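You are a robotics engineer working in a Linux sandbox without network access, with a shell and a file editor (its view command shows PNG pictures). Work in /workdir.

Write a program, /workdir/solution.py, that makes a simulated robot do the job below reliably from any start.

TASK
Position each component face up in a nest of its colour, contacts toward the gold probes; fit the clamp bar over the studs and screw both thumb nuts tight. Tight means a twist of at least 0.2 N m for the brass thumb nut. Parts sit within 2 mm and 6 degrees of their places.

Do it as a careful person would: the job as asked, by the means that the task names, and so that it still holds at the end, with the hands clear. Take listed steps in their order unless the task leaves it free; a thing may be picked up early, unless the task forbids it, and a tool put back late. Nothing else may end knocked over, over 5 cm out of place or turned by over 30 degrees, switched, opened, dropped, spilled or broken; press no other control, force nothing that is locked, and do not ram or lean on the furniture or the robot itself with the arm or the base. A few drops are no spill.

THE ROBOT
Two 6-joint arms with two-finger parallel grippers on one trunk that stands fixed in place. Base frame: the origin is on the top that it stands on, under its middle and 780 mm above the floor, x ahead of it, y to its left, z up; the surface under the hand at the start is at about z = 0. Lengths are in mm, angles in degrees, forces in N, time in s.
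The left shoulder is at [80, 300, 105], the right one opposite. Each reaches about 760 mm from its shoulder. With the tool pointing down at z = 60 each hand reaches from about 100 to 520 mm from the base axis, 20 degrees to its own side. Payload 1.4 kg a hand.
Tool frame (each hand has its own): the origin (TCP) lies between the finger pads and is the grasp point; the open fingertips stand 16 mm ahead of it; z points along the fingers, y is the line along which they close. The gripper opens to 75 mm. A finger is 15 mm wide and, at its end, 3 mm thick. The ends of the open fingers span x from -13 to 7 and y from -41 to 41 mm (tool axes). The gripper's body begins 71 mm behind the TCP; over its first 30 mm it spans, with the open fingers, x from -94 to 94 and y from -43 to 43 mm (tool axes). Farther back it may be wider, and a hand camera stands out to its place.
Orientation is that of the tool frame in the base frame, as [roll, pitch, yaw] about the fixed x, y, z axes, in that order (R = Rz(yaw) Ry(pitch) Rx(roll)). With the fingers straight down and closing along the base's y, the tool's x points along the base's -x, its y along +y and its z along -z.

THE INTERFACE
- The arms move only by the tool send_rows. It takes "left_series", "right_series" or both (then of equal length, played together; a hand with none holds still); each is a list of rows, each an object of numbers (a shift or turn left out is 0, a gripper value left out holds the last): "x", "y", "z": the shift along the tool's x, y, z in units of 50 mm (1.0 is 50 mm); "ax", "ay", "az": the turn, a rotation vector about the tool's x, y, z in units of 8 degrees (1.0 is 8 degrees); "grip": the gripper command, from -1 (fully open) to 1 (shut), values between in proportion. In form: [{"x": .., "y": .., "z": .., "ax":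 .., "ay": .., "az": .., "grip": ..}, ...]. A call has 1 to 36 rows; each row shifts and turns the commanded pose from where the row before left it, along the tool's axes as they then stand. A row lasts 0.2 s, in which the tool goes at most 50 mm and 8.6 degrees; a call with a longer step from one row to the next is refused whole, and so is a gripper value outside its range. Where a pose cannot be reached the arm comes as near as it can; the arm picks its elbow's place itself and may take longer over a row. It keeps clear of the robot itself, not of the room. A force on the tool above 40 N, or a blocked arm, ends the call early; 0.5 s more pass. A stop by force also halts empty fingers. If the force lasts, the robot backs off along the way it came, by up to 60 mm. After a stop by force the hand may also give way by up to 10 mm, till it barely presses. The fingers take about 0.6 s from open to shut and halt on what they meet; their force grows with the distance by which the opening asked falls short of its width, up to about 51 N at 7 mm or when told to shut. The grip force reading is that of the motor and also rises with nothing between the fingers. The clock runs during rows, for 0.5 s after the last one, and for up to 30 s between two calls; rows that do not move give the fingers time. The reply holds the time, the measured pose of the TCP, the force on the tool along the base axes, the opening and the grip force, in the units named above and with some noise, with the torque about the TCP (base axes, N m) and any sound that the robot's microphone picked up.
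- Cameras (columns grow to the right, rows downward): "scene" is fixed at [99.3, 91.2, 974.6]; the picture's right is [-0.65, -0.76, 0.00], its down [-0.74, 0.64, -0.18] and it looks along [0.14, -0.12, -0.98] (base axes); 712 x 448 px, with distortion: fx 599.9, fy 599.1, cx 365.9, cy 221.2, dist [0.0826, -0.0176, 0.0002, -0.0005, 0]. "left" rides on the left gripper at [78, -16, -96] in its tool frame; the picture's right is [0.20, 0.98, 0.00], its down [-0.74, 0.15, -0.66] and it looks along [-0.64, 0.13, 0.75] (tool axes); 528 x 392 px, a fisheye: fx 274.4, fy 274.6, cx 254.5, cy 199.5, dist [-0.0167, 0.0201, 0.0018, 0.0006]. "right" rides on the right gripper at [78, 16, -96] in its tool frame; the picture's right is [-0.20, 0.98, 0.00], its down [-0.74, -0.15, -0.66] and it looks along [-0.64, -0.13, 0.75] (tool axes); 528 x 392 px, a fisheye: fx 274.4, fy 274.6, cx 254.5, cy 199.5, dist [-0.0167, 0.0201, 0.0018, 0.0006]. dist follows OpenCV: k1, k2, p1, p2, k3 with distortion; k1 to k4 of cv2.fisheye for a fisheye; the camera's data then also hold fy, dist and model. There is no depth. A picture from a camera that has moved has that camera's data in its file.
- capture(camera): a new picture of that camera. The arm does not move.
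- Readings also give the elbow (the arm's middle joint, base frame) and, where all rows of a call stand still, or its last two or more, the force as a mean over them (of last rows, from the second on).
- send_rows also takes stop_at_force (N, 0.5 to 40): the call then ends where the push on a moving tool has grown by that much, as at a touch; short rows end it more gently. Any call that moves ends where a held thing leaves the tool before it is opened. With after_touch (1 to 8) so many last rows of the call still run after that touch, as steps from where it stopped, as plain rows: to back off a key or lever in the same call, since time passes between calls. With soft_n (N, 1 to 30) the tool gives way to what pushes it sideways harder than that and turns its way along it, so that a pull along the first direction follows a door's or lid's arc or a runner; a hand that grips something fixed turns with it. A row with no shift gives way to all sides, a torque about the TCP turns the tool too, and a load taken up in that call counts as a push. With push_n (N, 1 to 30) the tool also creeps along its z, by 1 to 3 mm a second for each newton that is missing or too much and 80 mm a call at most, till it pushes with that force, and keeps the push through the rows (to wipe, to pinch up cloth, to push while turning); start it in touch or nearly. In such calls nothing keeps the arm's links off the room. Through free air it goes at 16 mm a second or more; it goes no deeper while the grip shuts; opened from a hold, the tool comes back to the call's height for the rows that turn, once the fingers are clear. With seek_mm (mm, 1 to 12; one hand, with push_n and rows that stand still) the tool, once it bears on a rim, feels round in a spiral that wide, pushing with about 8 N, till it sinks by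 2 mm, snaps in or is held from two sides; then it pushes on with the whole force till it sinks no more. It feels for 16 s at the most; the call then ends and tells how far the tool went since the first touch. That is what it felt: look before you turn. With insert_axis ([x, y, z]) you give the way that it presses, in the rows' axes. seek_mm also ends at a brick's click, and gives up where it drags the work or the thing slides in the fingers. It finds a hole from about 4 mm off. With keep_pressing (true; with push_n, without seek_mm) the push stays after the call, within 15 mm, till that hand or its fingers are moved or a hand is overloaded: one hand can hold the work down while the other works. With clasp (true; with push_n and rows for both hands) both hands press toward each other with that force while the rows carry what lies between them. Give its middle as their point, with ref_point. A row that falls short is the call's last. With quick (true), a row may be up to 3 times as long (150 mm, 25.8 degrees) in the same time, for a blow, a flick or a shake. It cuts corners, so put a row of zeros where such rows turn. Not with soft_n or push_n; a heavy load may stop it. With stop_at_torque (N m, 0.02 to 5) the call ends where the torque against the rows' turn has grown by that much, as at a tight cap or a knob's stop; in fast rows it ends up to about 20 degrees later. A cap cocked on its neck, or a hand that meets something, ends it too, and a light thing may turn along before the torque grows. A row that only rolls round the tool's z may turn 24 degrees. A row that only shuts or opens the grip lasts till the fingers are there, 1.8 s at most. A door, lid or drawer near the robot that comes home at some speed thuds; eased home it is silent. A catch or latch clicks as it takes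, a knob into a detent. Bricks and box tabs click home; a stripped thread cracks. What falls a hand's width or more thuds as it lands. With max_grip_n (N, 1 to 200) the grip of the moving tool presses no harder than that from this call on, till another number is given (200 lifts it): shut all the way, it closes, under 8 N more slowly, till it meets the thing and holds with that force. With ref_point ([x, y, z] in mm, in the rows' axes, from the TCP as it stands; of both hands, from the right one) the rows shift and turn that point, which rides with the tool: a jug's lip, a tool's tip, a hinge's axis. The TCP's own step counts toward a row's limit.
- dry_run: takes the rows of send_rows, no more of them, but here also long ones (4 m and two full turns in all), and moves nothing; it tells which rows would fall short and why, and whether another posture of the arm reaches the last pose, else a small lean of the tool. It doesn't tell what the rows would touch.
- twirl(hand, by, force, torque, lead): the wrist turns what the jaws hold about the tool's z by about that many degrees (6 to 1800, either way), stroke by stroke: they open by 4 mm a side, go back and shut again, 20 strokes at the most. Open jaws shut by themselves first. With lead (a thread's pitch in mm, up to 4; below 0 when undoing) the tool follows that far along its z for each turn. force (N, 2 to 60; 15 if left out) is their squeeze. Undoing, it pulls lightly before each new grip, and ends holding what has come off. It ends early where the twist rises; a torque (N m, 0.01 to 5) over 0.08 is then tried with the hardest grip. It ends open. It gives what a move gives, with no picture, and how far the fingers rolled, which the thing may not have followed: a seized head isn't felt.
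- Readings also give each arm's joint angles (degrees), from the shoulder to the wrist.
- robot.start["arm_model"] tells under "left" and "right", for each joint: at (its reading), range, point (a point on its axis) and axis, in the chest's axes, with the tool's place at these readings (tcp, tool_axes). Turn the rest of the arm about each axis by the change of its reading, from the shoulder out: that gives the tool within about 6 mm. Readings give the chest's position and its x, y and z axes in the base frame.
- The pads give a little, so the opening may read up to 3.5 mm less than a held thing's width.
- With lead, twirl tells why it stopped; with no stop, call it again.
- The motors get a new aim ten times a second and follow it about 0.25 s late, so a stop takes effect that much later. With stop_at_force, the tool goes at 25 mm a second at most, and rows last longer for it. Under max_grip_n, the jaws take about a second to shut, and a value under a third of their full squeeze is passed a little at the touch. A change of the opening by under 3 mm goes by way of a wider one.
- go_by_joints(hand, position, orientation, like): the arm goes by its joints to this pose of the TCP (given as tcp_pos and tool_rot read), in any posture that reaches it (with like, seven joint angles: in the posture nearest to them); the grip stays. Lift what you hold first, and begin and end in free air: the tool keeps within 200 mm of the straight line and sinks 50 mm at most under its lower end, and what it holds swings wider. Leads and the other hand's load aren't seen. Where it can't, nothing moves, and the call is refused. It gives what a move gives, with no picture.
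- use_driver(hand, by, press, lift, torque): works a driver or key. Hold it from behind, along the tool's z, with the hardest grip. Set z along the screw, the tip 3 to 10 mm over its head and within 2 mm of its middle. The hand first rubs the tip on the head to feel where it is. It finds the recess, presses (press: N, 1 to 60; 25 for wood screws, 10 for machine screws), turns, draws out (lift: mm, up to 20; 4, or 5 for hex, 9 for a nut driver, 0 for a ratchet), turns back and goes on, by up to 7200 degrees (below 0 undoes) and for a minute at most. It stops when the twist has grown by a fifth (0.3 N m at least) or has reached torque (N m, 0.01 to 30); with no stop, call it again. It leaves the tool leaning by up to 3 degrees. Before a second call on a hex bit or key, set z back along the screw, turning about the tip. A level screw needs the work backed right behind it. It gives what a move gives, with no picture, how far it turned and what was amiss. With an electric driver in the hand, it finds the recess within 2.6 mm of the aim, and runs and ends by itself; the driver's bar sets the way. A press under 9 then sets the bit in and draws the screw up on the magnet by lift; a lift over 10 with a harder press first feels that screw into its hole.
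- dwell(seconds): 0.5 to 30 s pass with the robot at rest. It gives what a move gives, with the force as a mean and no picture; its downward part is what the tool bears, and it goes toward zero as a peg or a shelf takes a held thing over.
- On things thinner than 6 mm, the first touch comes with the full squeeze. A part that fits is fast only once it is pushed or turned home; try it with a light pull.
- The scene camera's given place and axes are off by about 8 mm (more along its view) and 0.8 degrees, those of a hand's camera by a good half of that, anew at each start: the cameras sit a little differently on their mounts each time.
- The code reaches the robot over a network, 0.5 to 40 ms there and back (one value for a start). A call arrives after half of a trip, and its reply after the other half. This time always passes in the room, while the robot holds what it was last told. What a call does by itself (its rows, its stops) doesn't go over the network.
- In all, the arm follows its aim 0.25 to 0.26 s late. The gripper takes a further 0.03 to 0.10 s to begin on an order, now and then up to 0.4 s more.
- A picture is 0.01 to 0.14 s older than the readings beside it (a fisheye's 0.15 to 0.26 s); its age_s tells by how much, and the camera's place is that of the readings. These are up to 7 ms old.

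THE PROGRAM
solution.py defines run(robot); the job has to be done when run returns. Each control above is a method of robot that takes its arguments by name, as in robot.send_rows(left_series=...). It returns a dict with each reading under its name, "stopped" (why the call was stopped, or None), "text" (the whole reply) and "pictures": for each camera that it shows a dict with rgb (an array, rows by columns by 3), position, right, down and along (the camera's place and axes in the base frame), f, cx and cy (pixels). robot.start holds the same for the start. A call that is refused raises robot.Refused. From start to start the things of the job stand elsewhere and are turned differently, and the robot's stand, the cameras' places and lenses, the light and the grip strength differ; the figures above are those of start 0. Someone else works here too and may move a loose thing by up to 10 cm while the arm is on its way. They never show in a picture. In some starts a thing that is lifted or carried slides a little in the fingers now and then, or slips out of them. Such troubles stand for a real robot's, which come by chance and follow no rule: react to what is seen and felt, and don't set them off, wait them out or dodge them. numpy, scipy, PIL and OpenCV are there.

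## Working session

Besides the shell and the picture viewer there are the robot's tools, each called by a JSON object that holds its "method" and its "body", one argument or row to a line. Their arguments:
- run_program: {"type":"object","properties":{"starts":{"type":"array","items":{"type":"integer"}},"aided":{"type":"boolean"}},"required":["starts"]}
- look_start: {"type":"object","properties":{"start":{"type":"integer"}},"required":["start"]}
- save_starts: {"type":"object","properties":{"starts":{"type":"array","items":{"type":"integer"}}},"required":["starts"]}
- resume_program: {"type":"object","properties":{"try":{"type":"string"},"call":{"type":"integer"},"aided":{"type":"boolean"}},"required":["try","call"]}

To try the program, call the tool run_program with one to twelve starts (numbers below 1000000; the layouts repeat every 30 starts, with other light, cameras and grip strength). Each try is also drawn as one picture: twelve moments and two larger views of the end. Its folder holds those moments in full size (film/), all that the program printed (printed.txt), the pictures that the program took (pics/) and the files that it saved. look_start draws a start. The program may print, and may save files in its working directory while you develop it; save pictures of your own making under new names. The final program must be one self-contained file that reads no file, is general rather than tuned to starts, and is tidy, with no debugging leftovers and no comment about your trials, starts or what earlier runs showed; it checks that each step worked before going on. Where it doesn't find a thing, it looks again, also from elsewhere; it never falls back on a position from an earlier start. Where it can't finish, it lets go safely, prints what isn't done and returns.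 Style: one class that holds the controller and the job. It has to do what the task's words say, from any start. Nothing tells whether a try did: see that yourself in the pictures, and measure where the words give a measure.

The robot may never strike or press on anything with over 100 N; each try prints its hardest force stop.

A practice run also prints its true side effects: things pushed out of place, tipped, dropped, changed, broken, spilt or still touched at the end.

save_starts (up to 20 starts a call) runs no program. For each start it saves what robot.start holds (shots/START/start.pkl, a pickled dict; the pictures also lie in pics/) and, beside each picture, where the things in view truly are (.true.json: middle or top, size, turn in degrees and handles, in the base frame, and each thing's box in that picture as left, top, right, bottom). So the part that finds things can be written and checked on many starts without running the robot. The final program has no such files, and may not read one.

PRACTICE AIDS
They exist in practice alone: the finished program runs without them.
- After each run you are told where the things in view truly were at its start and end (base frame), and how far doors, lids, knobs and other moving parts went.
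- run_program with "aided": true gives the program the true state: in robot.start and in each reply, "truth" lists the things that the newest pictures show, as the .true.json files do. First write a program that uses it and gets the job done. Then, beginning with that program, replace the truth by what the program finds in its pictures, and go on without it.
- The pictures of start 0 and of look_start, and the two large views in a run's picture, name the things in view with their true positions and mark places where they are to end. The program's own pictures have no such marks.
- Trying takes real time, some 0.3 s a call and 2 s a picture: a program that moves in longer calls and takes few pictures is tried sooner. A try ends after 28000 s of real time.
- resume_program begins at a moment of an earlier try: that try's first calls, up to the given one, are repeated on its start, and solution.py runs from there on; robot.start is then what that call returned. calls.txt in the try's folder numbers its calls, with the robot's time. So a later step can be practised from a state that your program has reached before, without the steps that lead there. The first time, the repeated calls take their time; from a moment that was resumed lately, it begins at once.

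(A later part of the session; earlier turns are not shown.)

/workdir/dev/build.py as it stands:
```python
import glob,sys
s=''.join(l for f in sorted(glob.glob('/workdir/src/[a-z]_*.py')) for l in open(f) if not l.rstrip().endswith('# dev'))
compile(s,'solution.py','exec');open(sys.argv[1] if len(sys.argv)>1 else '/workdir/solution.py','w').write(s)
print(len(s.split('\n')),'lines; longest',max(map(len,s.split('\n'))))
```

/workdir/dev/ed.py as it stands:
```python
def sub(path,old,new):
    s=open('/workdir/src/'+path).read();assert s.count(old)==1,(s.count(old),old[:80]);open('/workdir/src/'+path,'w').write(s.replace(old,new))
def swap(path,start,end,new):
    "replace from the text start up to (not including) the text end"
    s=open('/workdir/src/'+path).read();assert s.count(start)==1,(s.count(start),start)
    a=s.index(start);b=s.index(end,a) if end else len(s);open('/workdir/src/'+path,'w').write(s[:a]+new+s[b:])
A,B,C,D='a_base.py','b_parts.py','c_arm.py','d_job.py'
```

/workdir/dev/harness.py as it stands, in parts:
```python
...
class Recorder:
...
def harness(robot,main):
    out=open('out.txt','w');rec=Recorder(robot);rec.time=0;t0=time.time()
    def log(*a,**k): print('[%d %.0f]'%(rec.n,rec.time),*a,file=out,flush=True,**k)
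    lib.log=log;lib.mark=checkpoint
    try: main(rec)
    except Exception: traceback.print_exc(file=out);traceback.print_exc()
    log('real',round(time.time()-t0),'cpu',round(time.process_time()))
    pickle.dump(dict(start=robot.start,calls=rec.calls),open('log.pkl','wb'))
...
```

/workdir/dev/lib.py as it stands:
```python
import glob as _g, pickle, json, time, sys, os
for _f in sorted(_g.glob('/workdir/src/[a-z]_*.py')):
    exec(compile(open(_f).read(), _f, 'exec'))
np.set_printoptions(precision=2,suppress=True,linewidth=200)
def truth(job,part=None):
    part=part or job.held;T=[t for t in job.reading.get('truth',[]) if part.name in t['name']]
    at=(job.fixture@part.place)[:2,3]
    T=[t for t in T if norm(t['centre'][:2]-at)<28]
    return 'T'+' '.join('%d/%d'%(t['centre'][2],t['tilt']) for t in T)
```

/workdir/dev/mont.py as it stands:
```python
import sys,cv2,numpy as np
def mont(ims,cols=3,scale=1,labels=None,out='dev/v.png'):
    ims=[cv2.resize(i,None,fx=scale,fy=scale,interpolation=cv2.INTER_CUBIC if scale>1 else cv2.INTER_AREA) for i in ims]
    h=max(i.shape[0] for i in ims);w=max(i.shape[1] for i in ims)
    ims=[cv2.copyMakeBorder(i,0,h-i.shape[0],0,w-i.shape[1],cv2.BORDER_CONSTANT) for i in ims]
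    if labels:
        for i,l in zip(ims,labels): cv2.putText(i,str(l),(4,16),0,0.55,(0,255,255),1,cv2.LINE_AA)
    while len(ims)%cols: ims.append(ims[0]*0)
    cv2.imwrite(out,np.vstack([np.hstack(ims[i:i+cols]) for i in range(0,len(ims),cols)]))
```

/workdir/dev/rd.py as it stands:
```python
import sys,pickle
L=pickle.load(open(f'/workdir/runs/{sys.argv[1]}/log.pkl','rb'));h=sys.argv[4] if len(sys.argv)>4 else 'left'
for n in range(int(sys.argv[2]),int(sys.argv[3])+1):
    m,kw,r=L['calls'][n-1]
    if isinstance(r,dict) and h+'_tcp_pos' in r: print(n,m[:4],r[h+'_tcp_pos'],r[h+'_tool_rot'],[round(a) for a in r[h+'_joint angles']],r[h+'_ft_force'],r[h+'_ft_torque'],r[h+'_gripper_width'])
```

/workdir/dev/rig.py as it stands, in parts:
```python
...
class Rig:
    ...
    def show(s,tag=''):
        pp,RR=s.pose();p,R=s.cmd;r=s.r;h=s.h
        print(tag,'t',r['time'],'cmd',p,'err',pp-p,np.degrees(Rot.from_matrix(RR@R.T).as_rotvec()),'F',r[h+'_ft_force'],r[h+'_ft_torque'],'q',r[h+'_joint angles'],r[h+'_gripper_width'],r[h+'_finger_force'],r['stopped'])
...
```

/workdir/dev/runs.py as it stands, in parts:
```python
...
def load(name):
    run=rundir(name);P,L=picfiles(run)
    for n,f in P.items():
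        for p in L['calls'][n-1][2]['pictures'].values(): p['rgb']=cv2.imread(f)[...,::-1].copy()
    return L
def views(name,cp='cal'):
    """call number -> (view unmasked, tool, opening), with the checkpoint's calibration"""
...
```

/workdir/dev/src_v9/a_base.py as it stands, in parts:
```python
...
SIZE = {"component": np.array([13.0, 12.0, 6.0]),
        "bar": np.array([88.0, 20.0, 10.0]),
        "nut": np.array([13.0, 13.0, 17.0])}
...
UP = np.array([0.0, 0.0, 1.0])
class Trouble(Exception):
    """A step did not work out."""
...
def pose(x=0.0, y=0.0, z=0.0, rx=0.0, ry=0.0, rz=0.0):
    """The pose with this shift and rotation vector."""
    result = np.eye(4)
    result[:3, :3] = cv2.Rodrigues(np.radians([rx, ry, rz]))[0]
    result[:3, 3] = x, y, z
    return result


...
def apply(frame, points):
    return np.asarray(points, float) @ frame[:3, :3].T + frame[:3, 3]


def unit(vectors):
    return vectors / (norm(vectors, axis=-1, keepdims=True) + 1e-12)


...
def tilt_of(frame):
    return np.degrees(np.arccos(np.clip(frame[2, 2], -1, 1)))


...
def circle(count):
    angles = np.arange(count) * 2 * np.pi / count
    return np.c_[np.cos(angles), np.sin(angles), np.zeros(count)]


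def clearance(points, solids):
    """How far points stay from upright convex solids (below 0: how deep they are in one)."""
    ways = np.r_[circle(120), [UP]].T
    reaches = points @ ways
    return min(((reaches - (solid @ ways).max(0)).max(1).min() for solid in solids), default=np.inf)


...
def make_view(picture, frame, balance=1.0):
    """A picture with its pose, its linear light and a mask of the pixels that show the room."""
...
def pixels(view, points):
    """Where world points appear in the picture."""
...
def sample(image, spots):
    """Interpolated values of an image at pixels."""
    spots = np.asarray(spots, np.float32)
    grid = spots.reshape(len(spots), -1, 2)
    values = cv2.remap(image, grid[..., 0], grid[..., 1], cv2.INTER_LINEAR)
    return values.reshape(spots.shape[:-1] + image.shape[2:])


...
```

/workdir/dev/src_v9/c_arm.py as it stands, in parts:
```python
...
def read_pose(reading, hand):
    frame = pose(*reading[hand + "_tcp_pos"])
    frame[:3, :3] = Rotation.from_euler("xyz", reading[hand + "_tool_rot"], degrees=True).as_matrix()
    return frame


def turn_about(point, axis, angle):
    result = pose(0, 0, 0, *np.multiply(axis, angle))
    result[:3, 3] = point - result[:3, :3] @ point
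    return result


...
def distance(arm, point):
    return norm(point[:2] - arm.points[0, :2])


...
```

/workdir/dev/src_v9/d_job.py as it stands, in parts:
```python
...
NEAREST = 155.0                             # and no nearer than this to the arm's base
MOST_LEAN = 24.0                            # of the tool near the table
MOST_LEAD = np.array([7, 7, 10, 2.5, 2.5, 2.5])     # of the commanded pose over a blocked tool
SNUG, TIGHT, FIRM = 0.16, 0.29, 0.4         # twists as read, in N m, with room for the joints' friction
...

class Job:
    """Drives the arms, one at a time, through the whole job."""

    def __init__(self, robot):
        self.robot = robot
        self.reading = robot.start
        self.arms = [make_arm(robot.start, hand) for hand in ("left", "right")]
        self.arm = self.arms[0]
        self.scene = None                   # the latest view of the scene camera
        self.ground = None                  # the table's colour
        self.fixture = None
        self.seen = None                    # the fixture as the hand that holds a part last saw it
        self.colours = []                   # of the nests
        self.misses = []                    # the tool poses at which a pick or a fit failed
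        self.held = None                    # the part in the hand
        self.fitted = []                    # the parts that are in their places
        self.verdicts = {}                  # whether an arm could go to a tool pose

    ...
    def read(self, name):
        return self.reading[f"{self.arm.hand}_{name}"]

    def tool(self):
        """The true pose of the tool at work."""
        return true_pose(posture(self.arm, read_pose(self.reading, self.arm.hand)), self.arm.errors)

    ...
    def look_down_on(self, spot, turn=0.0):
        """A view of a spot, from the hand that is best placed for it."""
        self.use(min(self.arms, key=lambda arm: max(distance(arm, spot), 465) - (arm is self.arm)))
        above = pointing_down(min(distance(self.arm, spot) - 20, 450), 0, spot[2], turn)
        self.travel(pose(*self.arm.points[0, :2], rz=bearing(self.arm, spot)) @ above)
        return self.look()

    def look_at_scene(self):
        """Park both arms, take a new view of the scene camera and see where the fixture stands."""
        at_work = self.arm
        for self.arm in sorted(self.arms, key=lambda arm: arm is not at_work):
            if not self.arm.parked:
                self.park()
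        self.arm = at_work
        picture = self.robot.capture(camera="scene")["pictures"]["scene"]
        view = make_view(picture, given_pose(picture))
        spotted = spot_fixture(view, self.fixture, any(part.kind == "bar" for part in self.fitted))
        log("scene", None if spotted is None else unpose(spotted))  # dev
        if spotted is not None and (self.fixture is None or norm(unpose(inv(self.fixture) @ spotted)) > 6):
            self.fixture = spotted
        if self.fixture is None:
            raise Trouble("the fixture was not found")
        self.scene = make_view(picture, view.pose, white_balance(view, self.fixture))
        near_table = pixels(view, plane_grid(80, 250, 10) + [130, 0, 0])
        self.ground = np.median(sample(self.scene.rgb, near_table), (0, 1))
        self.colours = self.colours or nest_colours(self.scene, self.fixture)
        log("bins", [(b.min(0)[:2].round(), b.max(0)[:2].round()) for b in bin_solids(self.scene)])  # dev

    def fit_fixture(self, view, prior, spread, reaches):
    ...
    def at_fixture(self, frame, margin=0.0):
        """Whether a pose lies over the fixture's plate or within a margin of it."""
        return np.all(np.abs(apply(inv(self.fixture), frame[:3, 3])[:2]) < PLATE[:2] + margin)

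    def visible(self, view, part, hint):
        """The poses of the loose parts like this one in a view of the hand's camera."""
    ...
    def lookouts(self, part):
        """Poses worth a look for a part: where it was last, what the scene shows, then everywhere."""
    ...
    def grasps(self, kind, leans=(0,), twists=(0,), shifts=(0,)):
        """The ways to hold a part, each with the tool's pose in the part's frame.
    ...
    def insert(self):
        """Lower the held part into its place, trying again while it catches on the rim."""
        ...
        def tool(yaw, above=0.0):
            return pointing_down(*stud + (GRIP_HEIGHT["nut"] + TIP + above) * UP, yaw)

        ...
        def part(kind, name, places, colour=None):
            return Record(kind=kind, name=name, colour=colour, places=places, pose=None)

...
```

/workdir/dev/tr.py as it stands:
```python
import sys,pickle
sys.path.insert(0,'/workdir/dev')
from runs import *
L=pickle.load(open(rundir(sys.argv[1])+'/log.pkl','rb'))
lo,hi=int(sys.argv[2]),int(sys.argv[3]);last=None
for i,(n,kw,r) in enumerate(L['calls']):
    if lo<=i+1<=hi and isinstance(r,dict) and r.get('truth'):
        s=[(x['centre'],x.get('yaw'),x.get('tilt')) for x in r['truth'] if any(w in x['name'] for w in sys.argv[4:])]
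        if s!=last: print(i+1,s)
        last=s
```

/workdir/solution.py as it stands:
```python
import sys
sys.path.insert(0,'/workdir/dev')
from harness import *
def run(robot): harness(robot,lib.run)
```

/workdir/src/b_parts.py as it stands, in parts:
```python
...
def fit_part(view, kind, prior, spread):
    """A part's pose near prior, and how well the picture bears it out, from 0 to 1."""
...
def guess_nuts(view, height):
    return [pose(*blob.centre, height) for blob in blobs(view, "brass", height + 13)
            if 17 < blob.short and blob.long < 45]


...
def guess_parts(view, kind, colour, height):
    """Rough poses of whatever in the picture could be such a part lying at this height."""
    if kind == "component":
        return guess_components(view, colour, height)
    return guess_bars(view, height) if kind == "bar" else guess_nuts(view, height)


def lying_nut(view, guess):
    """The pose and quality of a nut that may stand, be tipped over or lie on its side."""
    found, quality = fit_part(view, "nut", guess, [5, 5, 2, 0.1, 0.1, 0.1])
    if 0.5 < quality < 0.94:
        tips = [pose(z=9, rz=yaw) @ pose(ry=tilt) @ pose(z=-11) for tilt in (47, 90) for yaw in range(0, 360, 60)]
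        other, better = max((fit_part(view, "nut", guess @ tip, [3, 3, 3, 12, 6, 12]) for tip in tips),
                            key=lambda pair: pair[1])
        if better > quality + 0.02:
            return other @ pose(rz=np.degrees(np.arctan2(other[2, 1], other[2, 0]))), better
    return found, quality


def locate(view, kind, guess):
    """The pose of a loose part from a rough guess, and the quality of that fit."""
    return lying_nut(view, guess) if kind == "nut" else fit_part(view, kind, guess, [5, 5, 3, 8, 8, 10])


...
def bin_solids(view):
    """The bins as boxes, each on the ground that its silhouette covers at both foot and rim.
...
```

```bash
cd /workdir/dev && cat > t45.py <<'E'
import sys
sys.path.insert(0,'/workdir/dev')
import runs
from lib import *
from mont import mont
ims=[];names=[]
for a in sys.argv[1:]:
    if 'start' in a: j,V=runs.views(a);continue
    n=min(V,key=lambda k:abs(k-int(a)));v=V[n].view
    G=[g for g in guess_nuts(v,2.0) if not j.at_fixture(g)]
    if not G: continue
    g=min(G,key=lambda g:norm((g-V[n].tool)[:2,3]))
    c=pixels(v,apply(g,[0,0,12])).round().astype(int);x0,y0=c-36
    ims.append(cv2.resize((np.clip(v.rgb,0,1)**0.8*255).astype(np.uint8)[y0:y0+72,x0:x0+72,::-1],None,fx=3.5,fy=3.5,interpolation=cv2.INTER_CUBIC));names.append(n)
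mont(ims,5,1,names,'/workdir/dev/v.png')
E
python3 t45.py 034_start32 627 642 648 414 680 695 711 751 757 813 030_start1 467 480 483 486 504
```

```text
(no output)
```

View /workdir/dev/v.png

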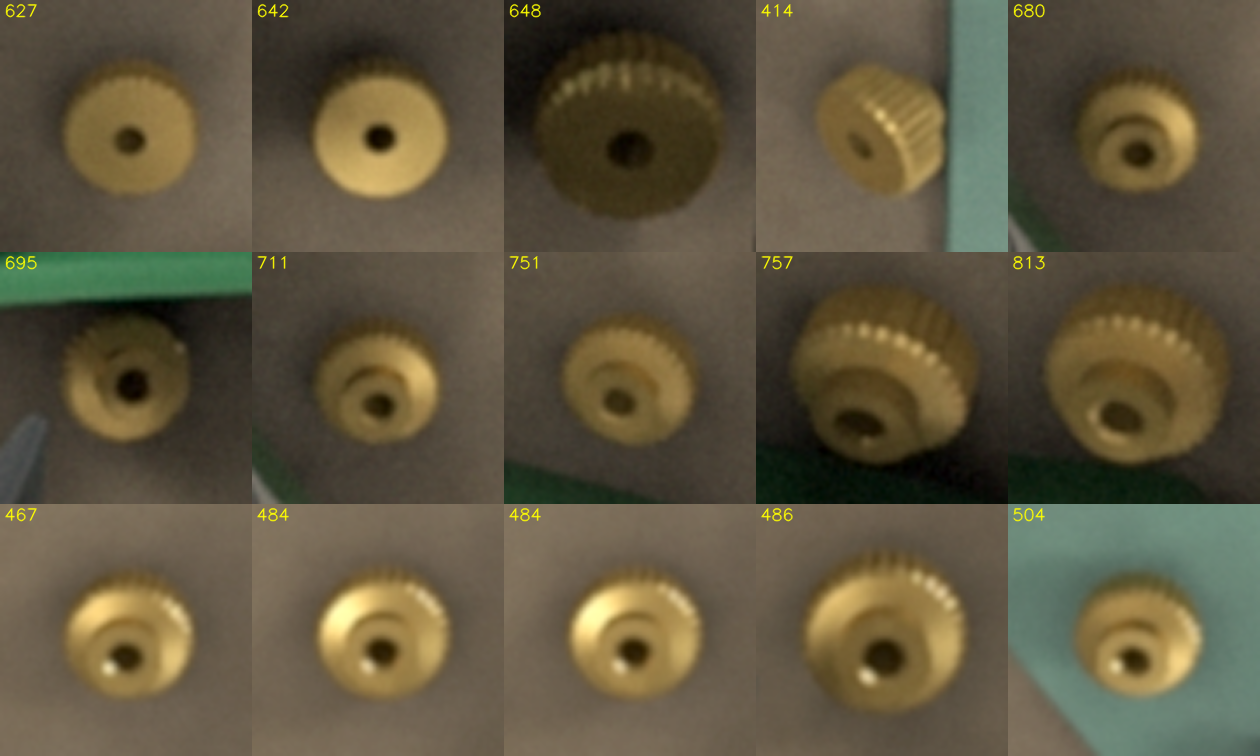

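```bash
cd /workdir/dev && python3 tr.py 030_start1 1 470 nut | awk 'NR<4 || /180\)/' | head -5; cat > t46.py <<'E'
import sys
sys.path.insert(0,'/workdir/dev')
import runs,lib
from lib import *
# collect loose nuts with truth
out=[]
for name in sys.argv[1:]:
    j,V=runs.views(name);last={}
    for n in V:
        if V[n].width<30: continue
        v=V[n].view;T=[t for t in V[n].reading.get('truth',[]) if 'nut' in t['name'] and t['centre'][2]<20]
        T=[t for t in T if norm(t['centre'][:2]-V[n].tool[:2,3])<70]
        for t in T:
            G=[g for g in guess_nuts(v,2.0) if norm(g[:2,3]-t['centre'][:2])<33]
            if len(G)==1: out.append(dict(run=name,n=n,lens=v.lens,pose=v.pose,free=v.free,bal=V[n].arm.balance,guess=G[0],tilt=t['tilt'],z=t['foot_top_z'][0]))
    print(name,len(out))
pickle.dump(out,open('/tmp/nuts.pkl','wb'))
E
python3 t46.py 030_start1 034_start32 031_start6 030_start4 034_start38 034_start45 033_start13 033_start17
cat > t47.py <<'E'
import sys
sys.path.insert(0,'/workdir/dev')
import lib
from lib import *
D=pickle.load(open('/tmp/nuts.pkl','rb'))
def view(o):
    v=make_view(o['lens'],o['pose'],o['bal']);v.free=o['free'];return v
U=[o for o in D if o['tilt']<3][::4];W=[o for o in D if o['tilt']>170]
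print(len(U),len(W))
for o in U+W: o['v']=view(o)
for hub,head in [([(7,0),(7,6)],[(12.1,6),(12.5,6.5),(12.5,16.5),(12.1,17)]),([(7,0),(7,6)],[(7,6),(12.5,7.5),(12.5,16.5),(12.1,17)]),([(7,0),(7,6)],[(7,6),(12.5,8.5),(12.5,16.5),(12.1,17)]),([(7,0),(7,6)],[(7,6),(12.5,9.5),(12.5,16.5),(12.1,17)])]:
    lib.HUB,lib.HEAD=hub,head;print(head)
    for S in U,W:
        R=[]
        for o in S:
            up=fit_part(o['v'],'nut',o['guess'],[5,5,2,.1,.1,.1]);dn=fit_part(o['v'],'nut',o['guess']@pose(z=17,ry=180),[5,5,2,.1,.1,.1])
            R.append([up[1],dn[1],up[0][2,3]-o['z'],dn[0][2,3]-17-o['z']])
        R=np.array(R);print('  ',np.median(R,0).round(3).tolist(),np.percentile(R[:,0]-R[:,1],[0,10,50,90,100]))
E
python3 t47.py
```

```text
1 [([403.0, 51.0, 9.0], -34.0, 0), ([302.0, 148.0, 13.0], 74.0, 0)]
388 [([401.0, 53.0, 80.0], -34.0, 1), ([302.0, 148.0, 13.0], 74.0, 0)]
390 [([286.0, -15.0, 81.0], 142.0, 0), ([302.0, 148.0, 13.0], 74.0, 0)]
412 [([259.0, -38.0, 52.0], 126.0, 180), ([302.0, 148.0, 13.0], 74.0, 0)]
462 [([151.0, 68.0, 9.0], -137.0, 180), ([302.0, 148.0, 13.0], 74.0, 0)]
030_start1 44
034_start32 73
031_start6 89
030_start4 110
034_start38 131
034_start45 155
033_start13 167
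033_start17 182
32 34
[(12.1, 6), (12.5, 6.5), (12.5, 16.5), (12.1, 17)]
   [0.951, 0.859, -3.673, 1.26] [0.05 0.08 0.09 0.12 0.12]
   [0.84, 0.924, -10.349, -4.528] [-0.16 -0.12 -0.09 -0.01  0.  ]
[(7, 6), (12.5, 7.5), (12.5, 16.5), (12.1, 17)]
   [0.956, 0.849, -2.51, 3.126] [0.06 0.09 0.1  0.12 0.14]
   [0.841, 0.922, -9.387, -2.93] [-0.17 -0.14 -0.09 -0.02  0.01]
[(7, 6), (12.5, 8.5), (12.5, 16.5), (12.1, 17)]
   [0.953, 0.846, -1.642, 4.418] [0.07 0.1  0.11 0.13 0.14]
   [0.842, 0.92, -8.759, -1.384] [-0.18 -0.14 -0.08 -0.01  0.02]
[(7, 6), (12.5, 9.5), (12.5, 16.5), (12.1, 17)]
   [0.95, 0.835, -1.39, 5.631] [0.08 0.1  0.11 0.14 0.15]
   [0.839, 0.913, -8.009, -0.557] [-0.18 -0.13 -0.07 -0.    0.03]
```

```bash
cd /workdir/dev && cat > t48.py <<'E'
import sys
sys.path.insert(0,'/workdir/dev')
import lib
from lib import *
D=pickle.load(open('/tmp/nuts.pkl','rb'))
def view(o):
    v=make_view(o['lens'],o['pose'],o['bal']);v.free=o['free'];return v
def rough(v,f):
    rings=np.array([circle(24)*r+17*UP for r in (5.5,7,8.5,10)])
    g=np.log(sample(cv2.GaussianBlur(v.rgb[...,0],(0,0),.7),pixels(v,apply(f,rings)))+.03)
    return np.abs(np.diff(g,2,axis=0)).mean()
U=[o for o in D if o['tilt']<3][::8];W=[o for o in D if o['tilt']>170][::2];T=[o for o in D if 3<o['tilt']<170]
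for S in U,T,W:
  print()
  for o in S:
    v=view(o);g=o['guess']
    up=fit_part(v,'nut',g,[5,5,2,.1,.1,.1]);dn=fit_part(v,'nut',g@pose(z=17,ry=180),[5,5,2,.1,.1,.1])
    tips = [pose(z=9, rz=yaw) @ pose(ry=tilt) @ pose(z=-11) for tilt in (47, 90) for yaw in range(0, 360, 60)]
    f,q=max((fit_part(v, "nut", g @ tip, [3, 3, 3, 12, 6, 12]) for tip in tips),key=lambda p:p[1])
    s=v.pose[:3,3]-g[:3,3]
    print(o['run'][:3],o['n'],o['tilt'],'view %d'%np.degrees(np.arccos(unit(s)[2])),'up %.2f %.3f down %.2f free %.2f %d %.3f'%(up[1],rough(v,up[0]),dn[1],q,tilt_of(f),rough(v,f)))
E
python3 t48.py
```

```text
030 24 0 view 18 up 0.95 0.007 down 0.87 free 0.97 23 0.010
030 245 0 view 43 up 0.98 0.008 down 0.86 free 0.92 18 0.049
030 525 0 view 45 up 0.97 0.008 down 0.86 free 0.91 18 0.058
034 485 0 view 31 up 0.97 0.015 down 0.87 free 0.97 8 0.018
031 487 0 view 30 up 0.97 0.016 down 0.86 free 0.96 10 0.020
031 686 0 view 30 up 0.96 0.035 down 0.85 free 0.90 74 0.220
030 533 0 view 22 up 0.95 0.004 down 0.86 free 0.94 21 0.018
034 296 0 view 32 up 0.94 0.005 down 0.83 free 0.95 7 0.007
034 497 0 view 27 up 0.94 0.006 down 0.86 free 0.94 14 0.029
034 707 0 view 27 up 0.94 0.007 down 0.86 free 0.94 10 0.026
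034 40 0 view 22 up 0.93 0.005 down 0.84 free 0.94 26 0.012
034 386 0 view 42 up 0.97 0.006 down 0.86 free 0.97 7 0.014
034 683 0 view 28 up 0.93 0.004 down 0.84 free 0.92 78 0.060
033 476 0 view 29 up 0.94 0.003 down 0.85 free 0.93 11 0.024
033 24 0 view 30 up 0.96 0.008 down 0.86 free 0.95 15 0.041
033 567 0 view 24 up 0.97 0.011 down 0.87 free 0.97 14 0.018

034 91 45 view 11 up 0.79 0.088 down 0.80 free 0.97 46 0.015
034 100 45 view 5 up 0.81 0.126 down 0.79 free 0.96 47 0.013
034 103 45 view 7 up 0.77 0.166 down 0.75 free 0.95 47 0.012
034 106 45 view 8 up 0.78 0.172 down 0.76 free 0.96 46 0.015
034 298 45 view 35 up 0.73 0.042 down 0.77 free 0.95 49 0.018
034 307 45 view 27 up 0.84 0.096 down 0.84 free 0.98 48 0.013
034 414 45 view 27 up 0.83 0.067 down 0.82 free 0.97 46 0.018
034 436 45 view 12 up 0.78 0.059 down 0.82 free 0.98 48 0.016
034 439 45 view 11 up 0.74 0.113 down 0.75 free 0.97 48 0.018
034 442 45 view 14 up 0.70 0.083 down 0.76 free 0.98 48 0.018
031 415 48 view 27 up 0.63 0.054 down 0.72 free 0.96 51 0.022
031 436 48 view 20 up 0.64 0.054 down 0.74 free 0.96 51 0.017
031 439 48 view 22 up 0.59 0.093 down 0.67 free 0.96 51 0.024
031 442 48 view 24 up 0.56 0.102 down 0.60 free 0.96 51 0.024
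030 533 45 view 37 up 0.59 0.045 down 0.71 free 0.94 46 0.021
030 535 45 view 45 up 0.52 0.065 down 0.58 free 0.95 49 0.031
030 537 45 view 48 up 0.54 0.077 down 0.59 free 0.94 47 0.059
030 695 45 view 28 up 0.81 0.094 down 0.83 free 0.97 47 0.012
030 700 45 view 33 up 0.81 0.110 down 0.78 free 0.97 43 0.006
030 702 45 view 41 up 0.81 0.052 down 0.74 free 0.93 47 0.010
030 704 45 view 47 up 0.82 0.048 down 0.76 free 0.91 60 0.010

030 467 180 view 23 up 0.89 0.119 down 0.93 free 0.95 23 0.078
030 486 180 view 21 up 0.89 0.124 down 0.93 free 0.93 24 0.102
030 504 180 view 28 up 0.82 0.110 down 0.91 free 0.92 79 0.050
030 523 180 view 32 up 0.83 0.167 down 0.95 free 0.93 78 0.077
030 541 180 view 24 up 0.86 0.136 down 0.92 free 0.95 74 0.055
030 560 180 view 27 up 0.85 0.154 down 0.95 free 0.92 71 0.082
030 577 180 view 27 up 0.80 0.133 down 0.91 free 0.93 80 0.052
030 596 180 view 32 up 0.82 0.150 down 0.95 free 0.94 78 0.071
030 635 180 view 30 up 0.74 0.180 down 0.90 free 0.92 70 0.076
030 687 180 view 27 up 0.79 0.186 down 0.91 free 0.93 69 0.074
030 709 180 view 28 up 0.86 0.190 down 0.95 free 0.93 74 0.111
030 720 180 view 27 up 0.76 0.177 down 0.92 free 0.93 70 0.068
034 680 180 view 27 up 0.84 0.158 down 0.92 free 0.91 16 0.126
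034 698 180 view 20 up 0.86 0.137 down 0.86 free 0.88 22 0.140
034 711 180 view 28 up 0.84 0.137 down 0.92 free 0.92 75 0.050
034 736 180 view 28 up 0.85 0.141 down 0.93 free 0.92 16 0.121
034 754 180 view 39 up 0.86 0.151 down 0.96 free 0.91 90 0.161
```

```bash
cd /workdir/dev && cat > e41.py <<'E'
from ed import *
swap(B,'def lying_nut(','def locate(','''def unevenness(view, frame):
    """How far the picture is from showing a smooth face where a nut at this pose turns its top to it."""
    if unit(apply(inv(frame), view.pose[:3, 3]))[2] < 0.3:
        return 0.0
    rings = [circle(24) * radius + SIZE["nut"][2] * UP for radius in (5.5, 7, 8.5, 10)]
    red = sample(cv2.GaussianBlur(view.rgb[..., 0], (0, 0), 0.7), pixels(view, apply(frame, rings)))
    return np.abs(np.diff(np.log(red + 0.03), 2, axis=0)).mean()


def lying_nut(view, guess):
    """The pose and quality of a nut that may stand, be tipped over, or lie on its side or its head."""
    def fit(start, spread=(5, 5, 2, 0.1, 0.1, 0.1)):
        frame, quality = fit_part(view, "nut", guess @ start, spread)
        return frame, quality - unevenness(view, frame)

    found, quality = fit(pose())
    if 0.4 < quality < 0.925:
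        others = [fit(pose(z=9, rz=yaw) @ pose(ry=tilt) @ pose(z=-11), (3, 3, 3, 12, 6, 12))
                  for tilt in (47, 90) for yaw in range(0, 360, 60)]
        other, better = max(others + [fit(pose(z=SIZE["nut"][2], ry=180))], key=lambda pair: pair[1])
        if better > quality + 0.02:
            return other @ pose(rz=np.degrees(np.arctan2(other[2, 1], other[2, 0]))), better
    return found, quality


''')
sub(D,'''MOST_LEAN = 24.0                            # of the tool near the table
''','''MOST_LEAN, STEEP_LEAN = 24.0, 36.0          # of the tool near the table; steep to right a fallen nut
''')
sub(D,'''

class Job:
''','''

def lean_limit(tilt):
    """How far the tool may lean in taking up or setting down a part that is tilted so far."""
    return STEEP_LEAN if abs(tilt) > 52 else MOST_LEAN


class Job:
''')
sub(D,'''        self.ground = None                  # the table's colour
''','''        self.ground = None                  # the table's colour
        self.bins = []
''')
sub(D,'''        log("bins", [(b.min(0)[:2].round(), b.max(0)[:2].round()) for b in bin_solids(self.scene)])  # dev
''','''        self.bins = bin_solids(self.scene)
        log("bins", [(b.min(0)[:2].round(), b.max(0)[:2].round()) for b in self.bins])  # dev
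''')
E
grep -n "bin_solids" ../src/*.py; grep -l restore *.py; head -5 ../runs/034_start32/calls.txt; wc -l ../runs/034_start32/calls.txt; sed -n 618,628p ../runs/034_start32/calls.txt
```

```text
../src/b_parts.py:246:def bin_solids(view):
../src/d_job.py:223:        log("bins", [(b.min(0)[:2].round(), b.max(0)[:2].round()) for b in bin_solids(self.scene)])  # dev
../src/d_job.py:399:        fixture, bins = [apply(self.fixture, solid) for solid in fixture], bin_solids(self.scene)
harness.py
runs.py
t1.py
t9.py
1 2.0 s send_rows
2 4.7 s send_rows
3 6.7 s send_rows
4 9.4 s send_rows
5 9.4 s capture
823 ../runs/034_start32/calls.txt
618 689.0 s send_rows
619 689.9 s send_rows
620 690.8 s send_rows
621 691.8 s send_rows
622 692.8 s dwell
623 692.8 s capture
624 694.6 s send_rows
625 697.9 s send_rows
626 698.9 s dwell
627 698.9 s capture
628 699.5 s dry_run
```

```bash
cd /workdir/dev && python3 - <<'E'
s=open('e41.py').read()
s=s[:s.index("sub(D,'''        self.ground = None")]
s+=r"""
swap(D,'    def find(self, part):','    # ---- planning','''    def align_scene(self, part):
        ''' + '"' * 3 + '''Make the scene camera agree with the hand's around a loose part that both show.''' + '"' * 3 + '''
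        for guess in guess_parts(self.scene, part.kind, part.colour, LEVELS[0]):
            shift = (part.pose - guess)[:2, 3]
            if norm(shift) < 15 and not self.at_fixture(guess):
                self.scene.pose = pose(*shift) @ self.scene.pose
                return

    def find(self, part):
        ''' + '"' * 3 + '''Look for a loose part of the right kind and colour. Notes its pose and gives a close view.''' + '"' * 3 + '''
        for hint in self.lookouts(part):
            for last in (False, True):
                spot = hint[:3, 3]
                if min(distance(arm, spot) for arm in self.arms) > 520:
                    break
                view = self.look_down_on(spot)
                log("  lookout", spot, self.arm.hand)  # dev
                hint = min(self.visible(view, part, hint), key=lambda frame: norm(frame[:3, 3] - spot), default=None)
                if hint is None:
                    break
                if last or norm(hint[:3, 3] - spot) < 40:
                    part.pose = hint
                    self.align_scene(part)
                    return view
        raise Trouble("it was not found")

''')
sub(D,'''            room = min(clearance(np.r_[fingers, rest], fixture), clearance(np.r_[fingers, rest, sight], bins) - 10)
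''','''            room = min(clearance(np.r_[fingers, rest], fixture), clearance(np.r_[fingers, rest], bins) - 10)
''')
sub(D,'''            sight = apply(tool, np.linspace(TIP * UP, UNDERSIDES[-1][0], 12))
''','''            blind = clearance(apply(tool, np.linspace(TIP * UP, UNDERSIDES[-1][0], 12)), bins) < 10
''')
sub(D,'''max(0, 6 - room) / 25 + wary * overhang''','''max(0, 6 - room) / 25 + blind / 4 + wary * overhang''')
sub(D,'''        plain = self.grasps(part.kind, (0, -15, 15, -23, 23, -30, 30, -46, 46, -70, 70))
''','''        plain = self.grasps(part.kind, [0, *np.outer((15, 23, 30, 46, 57, 70, 145, 165), (-1, 1)).ravel(), 180])
''')
sub(D,'''                if 180 - tilt_of(tool) > MOST_LEAN or grasp.opening''','''                if 180 - tilt_of(tool) > lean_limit(tilt_of(part.pose)) or grasp.opening''')
sub(D,'''        excess = max(0.0, 180 - tilt_of(tool) - MOST_LEAN)
        tool = turn_about(spot[:3, 3], unit(np.cross(tool[:3, 2], -UP)), excess) @ tool
''','''        lean = np.degrees(np.arctan2(-tool[2, 0], -tool[2, 2]))
        tool = turn_about(spot[:3, 3], tool[:3, 1], np.sign(lean) * max(0.0, abs(lean) - lean_limit(lean))) @ tool
''')
sub(D,'''Update the pose of a loose part from a new view.''','''Update the pose of a loose part from a new view, unless a bin hides it.''')
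sub(D,'''        if quality < SURE[part.kind] - 0.1:
            raise Trouble("it is no longer where it was seen")
''','''        sight = np.linspace(part.pose[:3, 3], view.pose[:3, 3], 20)
        if quality < SURE[part.kind] and clearance(sight, bin_solids(self.scene)) < 10:
            return
        if quality < SURE[part.kind] - 0.1:
            raise Trouble("it is no longer where it was seen")
''')
"""
open('e41.py','w').write(s)
E
python3 e41.py && cat > t49.py <<'E'
import sys
sys.path.insert(0,'/workdir/dev')
import lib
from lib import *
D=pickle.load(open('/tmp/nuts.pkl','rb'))
R=[]
for o in D:
    v=make_view(o['lens'],o['pose'],o['bal']);v.free=o['free']
    f,q=lying_nut(v,o['guess']);R.append((o['tilt'],tilt_of(f),q))
    if abs(o['tilt']-tilt_of(f))>6 or q<0.88: print(o['run'],o['n'],o['tilt'],round(tilt_of(f)),round(q,3))
R=np.array(R);print(len(R),np.percentile(R[:,2],[0,5,50]))
E
time python3 t49.py; cat t1.py | head -20
```

```text
030_start1 562 0 59 0.926
034_start32 298 45 79 0.937
034_start32 698 180 180 0.861
034_start32 701 180 180 0.799
034_start32 725 180 180 0.8
031_start6 436 48 84 0.953
031_start6 439 48 78 0.951
030_start4 437 0 92 0.903
030_start4 704 45 61 0.898
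034_start38 299 0 117 0.96
034_start38 302 0 117 0.969
034_start38 681 0 13 0.937
034_start38 684 0 18 0.941
034_start45 481 0 0 0.859
033_start17 291 0 96 0.913
182 [0.8  0.91 0.94]
import sys;sys.path.insert(0,'/workdir/dev')
from lib import *
import runs,glob,re
from harness import restore
for r in ('018_start3','018_start4','018_start6'):
    cps=sorted(int(re.findall(r's(\d+).pkl',f)[0]) for f in glob.glob(f'/workdir/runs/{r}/cp_s*.pkl'))
    F={c:restore(None,f'/workdir/runs/{r}/cp_s{c}.pkl').fitted for c in cps}
    j,V=runs.views(r,'s%d'%cps[-1]);txt=open(f'/workdir/runs/{r}/out.txt').read()
    j.fixture=restore(None,f'/workdir/runs/{r}/cp_cal.pkl').fixture
    S={}
    for n in sorted(set(map(int,re.findall(r'\[(\d+) \d+\]    fixture',txt)))):
        e=V[n];j.fitted=F[max(c for c in cps if c<=n)];v=e.view;k=len(j.fitted)
        part=[p for c in cps for p in F[c] if p.kind==('component' if k<6 else 'bar' if k==6 else 'nut')]
        if e.width<26 or (k==6 and e.width<41):
            kind='component' if k<6 else 'bar' if k==6 else 'nut'
            ih=part[0].in_hand if part else pose(0,0,22,ry=180);v=masked(v,[apply(e.tool@ih,corners(SIZE[kind]))])
        f,sh,c=j.fit_fixture(v,j.fixture,[1.5,1.5,1.5,.5,.5,.5],(7,4,2));S.setdefault(min(k,8),[]).append((sh,c,n))
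        if k==6 and e.width<41 or n in cps and k==7 and F[n][-1].kind=='bar':
            bar=[p for p in F[cps[-1]] if p.kind=='bar'][0]
            if e.width<41: g,q=fit_part(e.view,'bar',e.tool@bar.in_hand,[3,.5,3,.5,6,.5]);print('   bar',n,unpose(inv(e.tool@bar.in_hand)@g)[[0,2,4]],round(q,2),unpose(inv(f@bar.place)@g)[:3])
real	2m23.721s
user	2m22.974s
sys	0m0.377s
```

```bash
cd /workdir/dev && cat > e42.py <<'E'
from ed import *
swap(B,'def unevenness(','def locate(','''def unevenness(view, frame):
    """How far the picture is from showing a smooth top on a nut at this pose; a usual value if edge on."""
    facing = unit(apply(inv(frame), view.pose[:3, 3]))[2]
    if facing < 0.3:
        return 0.025 * (facing > -0.6)
    spots = pixels(view, apply(frame, [circle(24) * radius + SIZE["nut"][2] * UP for radius in (5.5, 7, 8.5, 10)]))
    red = sample(cv2.GaussianBlur(view.rgb[..., 0], (0, 0), 0.7), spots)
    return np.mean(np.abs(np.diff(np.log(red + 0.03), 2, axis=0)) * sample(view.free, spots).all(0))


def lying_nut(view, guess):
    """The pose and quality of a nut that may stand, be tipped over, or lie on its side or its head."""
    def fit(start, spread=(5, 5, 2, 0.1, 0.1, 0.1)):
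        frame, quality = fit_part(view, "nut", guess @ start, spread)
        return frame, quality - unevenness(view, frame)

    found, quality = fit(pose())
    if 0.4 < quality < 0.925:
        others = [fit(pose(z=9, rz=yaw) @ pose(ry=tilt) @ pose(z=-11), (3, 3, 3, 12, 6, 12))
                  for tilt in (47, 90) for yaw in range(0, 360, 60)]
        other, better = max(others + [fit(pose(z=SIZE["nut"][2], ry=180))], key=lambda pair: pair[1])
        if better > quality + 0.02:
            return other @ pose(rz=np.degrees(np.arctan2(other[2, 1], other[2, 0]))), better
    return found, quality


''')
E
python3 e42.py; python3 t49.py; python3 t45.py 030_start1 562 030_start4 437 704 034_start38 299 681 684 034_start45 481 033_start17 291 031_start6 436
```

```text
034_start32 698 180 180 0.861
034_start32 701 180 180 0.799
034_start32 725 180 180 0.8
030_start4 704 45 61 0.898
034_start38 681 0 13 0.937
034_start38 684 0 18 0.941
182 [0.8  0.91 0.94]
```

View /workdir/dev/v.png

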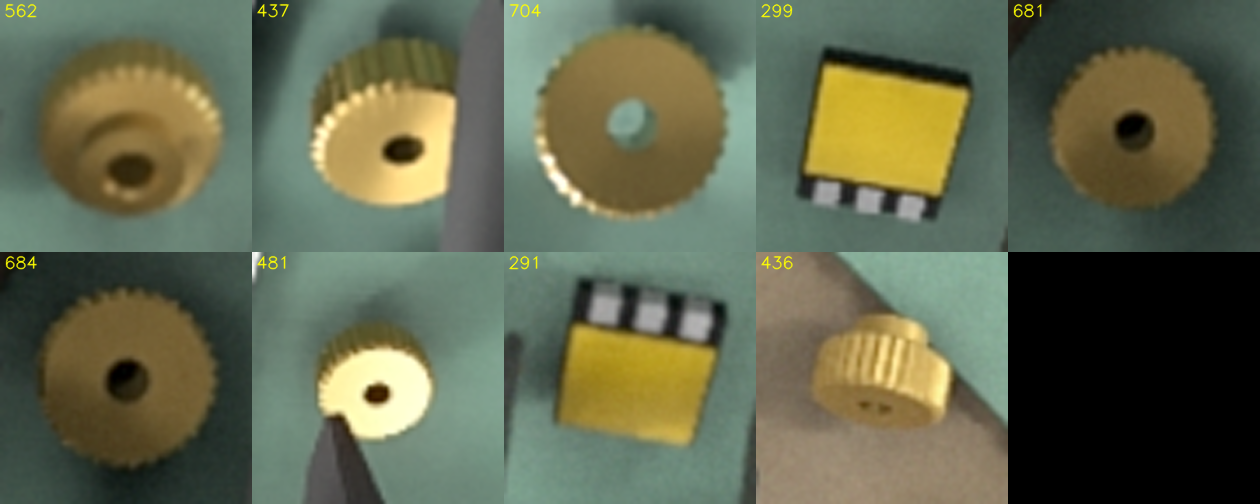

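```bash
cd /workdir && diff -r dev/src_v9 src | grep -c '^[<>]' && python3 dev/build.py /tmp/b.py && python3 dev/rd.py 034_start32 650 659 left && python3 - <<'E'
import pickle
L=pickle.load(open('/workdir/runs/034_start32/log.pkl','rb'))
for i in range(650,660):
    n,kw,r=L['calls'][i];print(i+1,n,{k:(len(v) if isinstance(v,list) else v) for k,v in kw.items()},list(r)[:4])
E
```

```text
96
1690 lines; longest 118
650 send [229.0, 485.6, 25.2] [179.0, -0.7, -60.3] [-57, 5, 0, 123, 53, 90, 63] [-0.5, 0.6, 0.5] [-0.01, 0.02, 0.0] 38.5
651 send [228.5, 485.3, 24.1] [179.0, -0.7, -60.3] [-57, 5, 0, 123, 53, 90, 63] [0.3, 1.0, 1.6] [0.01, -0.02, -0.03] 24.8
652 send [228.0, 483.3, 96.5] [178.7, -0.9, -60.2] [-57, 0, 0, 111, 70, 90, 63] [-0.6, 0.0, -0.1] [0.04, 0.03, 0.0] 0.0
653 send [169.8, 156.5, 99.9] [-180.0, -1.1, 122.6] [54, -9, 0, 119, 71, 90, -4] [0.8, -0.3, -0.7] [0.0, 0.02, 0.03] 0.0
654 dwel [169.8, 156.5, 99.8] [-180.0, -1.1, 122.6] [54, -9, 0, 119, 71, 90, -4] [0.6, -0.3, 1.0] [-0.02, -0.02, 0.01] 0.0
656 send [169.9, 156.6, 99.8] [-179.9, -1.1, 122.4] [54, -9, 0, 119, 71, 90, -4] [0.9, 0.0, 0.1] [0.0, 0.0, -0.02] 38.9
657 send [184.5, 146.9, 127.7] [-180.0, -1.4, 129.3] [51, -6, 0, 110, 77, 90, 0] [-1.9, 0.7, -1.2] [-0.05, -0.01, 0.0] 38.9
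658 send [111.8, 467.7, 129.6] [179.8, -0.9, -105.3] [-73, -11, 0, 113, 78, 90, 2] [0.4, -0.3, 0.1] [0.02, 0.02, -0.03] 38.9
651 send_rows {'left_series': 2, 'max_grip_n': 200} ['stopped', 'text', 'time', 'left_tcp_pos']
652 send_rows {'left_series': 6} ['stopped', 'text', 'time', 'left_tcp_pos']
653 send_rows {'left_series': 29} ['stopped', 'text', 'time', 'left_tcp_pos']
654 dwell {'seconds': 0.5} ['stopped', 'text', 'time', 'left_tcp_pos']
655 capture {'camera': 'left'} ['stopped', 'text', 'taken', 'truth']
656 send_rows {'left_series': 2} ['stopped', 'text', 'time', 'left_tcp_pos']
657 send_rows {'left_series': 2} ['stopped', 'text', 'time', 'left_tcp_pos']
658 send_rows {'left_series': 17} ['stopped', 'text', 'time', 'left_tcp_pos']
659 capture {'camera': 'scene'} ['stopped', 'text', 'taken', 'truth']
660 send_rows {'left_series': 17} ['stopped', 'text', 'time', 'left_tcp_pos']
```

```bash
cd /workdir && cat > dev/res.py <<'E'
import sys
sys.path.insert(0,'/workdir/dev')
from harness import *
def resumed(cp,first,last=None,base=None):
    def main(robot):
        class J(base or lib.Job):
            def steps(s):
                S=super().steps()
                # parts already fitted stand in for their like
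                done=list(s.fitted)
                for st in S[:6]:
                    m=[p for p in done if p.name==st[2].name]
                    if m: vars(st[2]).update(vars(m[0]));s.fitted=[st[2] if p is m[0] else p for p in s.fitted];done=[p for p in done if p is not m[0]]
                return S[first:last]
        j=J.__new__(J);vars(j).update(pickle.load(open(cp,'rb')));j.robot=robot;j.reading=robot.start;j.scene=None
        for a in j.arms:
            j.reading=robot.go_by_joints(hand=a.hand,position=list(j.reading[a.hand+'_tcp_pos']),orientation=list(j.reading[a.hand+'_tool_rot']))
            a.command=lib.read_pose(robot.start,a.hand);a.parked=False
        j.run()
    return main
E
cat > solution.py <<'E'
import sys
sys.path.insert(0,'/workdir/dev')
from res import *
def run(robot): harness(robot,resumed('/workdir/runs/034_start32/cp_s623.pkl',9))
E
```

```text
(no output)
```

{"method": "resume_program", "body": {
  "try": "034_start32",
  "call": 658,
  "aided": true
}}

```text
start 32: the program ran to its end; ended at 1065 s after 255 calls; force stops 0; side effects: none; picture: runs/035_start32/film.png
truly, at the start (base frame, mm): test fixture middle [235.0, 120.0, 28.0], turned -27.0 degrees; red component middle [211.0, 270.0, 7.0], turned 137.0 degrees; blue component middle [250.0, 414.0, 7.0], turned -125.0 degrees; yellow component middle [329.0, 255.0, 7.0], turned 97.0 degrees; blue component middle [331.0, 400.0, 7.0], turned -73.0 degrees; yellow component middle [398.0, 214.0, 3.0], turned -139.0 degrees; red component middle [270.0, 348.0, 7.0], turned 122.0 degrees; clamp bar middle [390.0, 348.0, 9.0], turned -90.0 degrees; brass thumb nut middle [227.0, 490.0, 9.0], turned 154.0 degrees; brass thumb nut middle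 [270.0, 240.0, 11.0], turned 179.0 degrees; air hose middle [439.0, -333.0, 82.0]; finished component middle [401.0, -307.0, 27.0], turned -90.0 degrees; finished component middle [401.0, -274.0, 27.0], turned -91.0 degrees; finished component middle [444.0, -306.0, 27.0], turned -91.0 degrees; finished component middle [358.0, -241.0, 27.0], turned -88.0 degrees; finished component middle [444.0, -240.0, 27.0], turned -88.0 degrees
truly, at the end (base frame, mm): test fixture middle [235.0, 120.0, 28.0], turned -27.0 degrees; red component middle [187.0, 118.0, 29.0], turned 153.0 degrees; blue component middle [208.0, 159.0, 29.0], turned -27.0 degrees; yellow component middle [245.0, 140.0, 29.0], turned -27.0 degrees; blue component middle [225.0, 100.0, 29.0], turned 153.0 degrees; yellow component middle [262.0, 80.0, 29.0], turned 153.0 degrees; red component middle [283.0, 121.0, 29.0], turned -27.0 degrees; clamp bar middle [235.0, 119.0, 38.0], turned 153.0 degrees; brass thumb nut middle [167.0, 154.0, 51.0], turned 161.0 degrees; brass thumb nut middle [303.0, 85.0, 51.0], turned 104.0 degrees; hex key middle [225.0, -440.0, 3.0], turned -75.0 degrees; pliers middle [217.0, -631.0, 8.0], turned -86.0 degrees; parts mat middle [300.0, 348.0, 2.0], turned -90.0 degrees; good bin middle [360.0, 510.0, 30.0], turned -88.0 degrees; pressure knob middle [350.0, -630.0, 112.0], turned to 200.0 degrees (shut 0.0, open 280.0); reject bin middle [360.0, 640.0, 30.0], turned -90.0 degrees
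truly, parts that move: pressure knob turns from 0 (shut) to 280 (open) degrees: 200 at the start, 200 to 200 on the way, 200 at the end; first near bristle tuft turns from 0 (shut) to 50 (open) degrees: 0 at the start, 0 to 0 on the way, 0 at the end; first near bristle tips slides from 0 (shut) to 28 (open) mm: -0 at the start, -0 to -0 on the way, -0 at the end; first left bristle tuft turns from 0 (shut) to 50 (open) degrees: 0 at the start, 0 to 0 on the way, 0 at the end; parts scale tare button slides from 0 (shut) to 2 (open) mm: -0 at the start, -0 to -0 on the way, -0 at the end; pressure needle turns from 0 (shut) to 270 (open) degrees: 135 at the start, 135 to 135 on the way, 135 at the end
Done.
```

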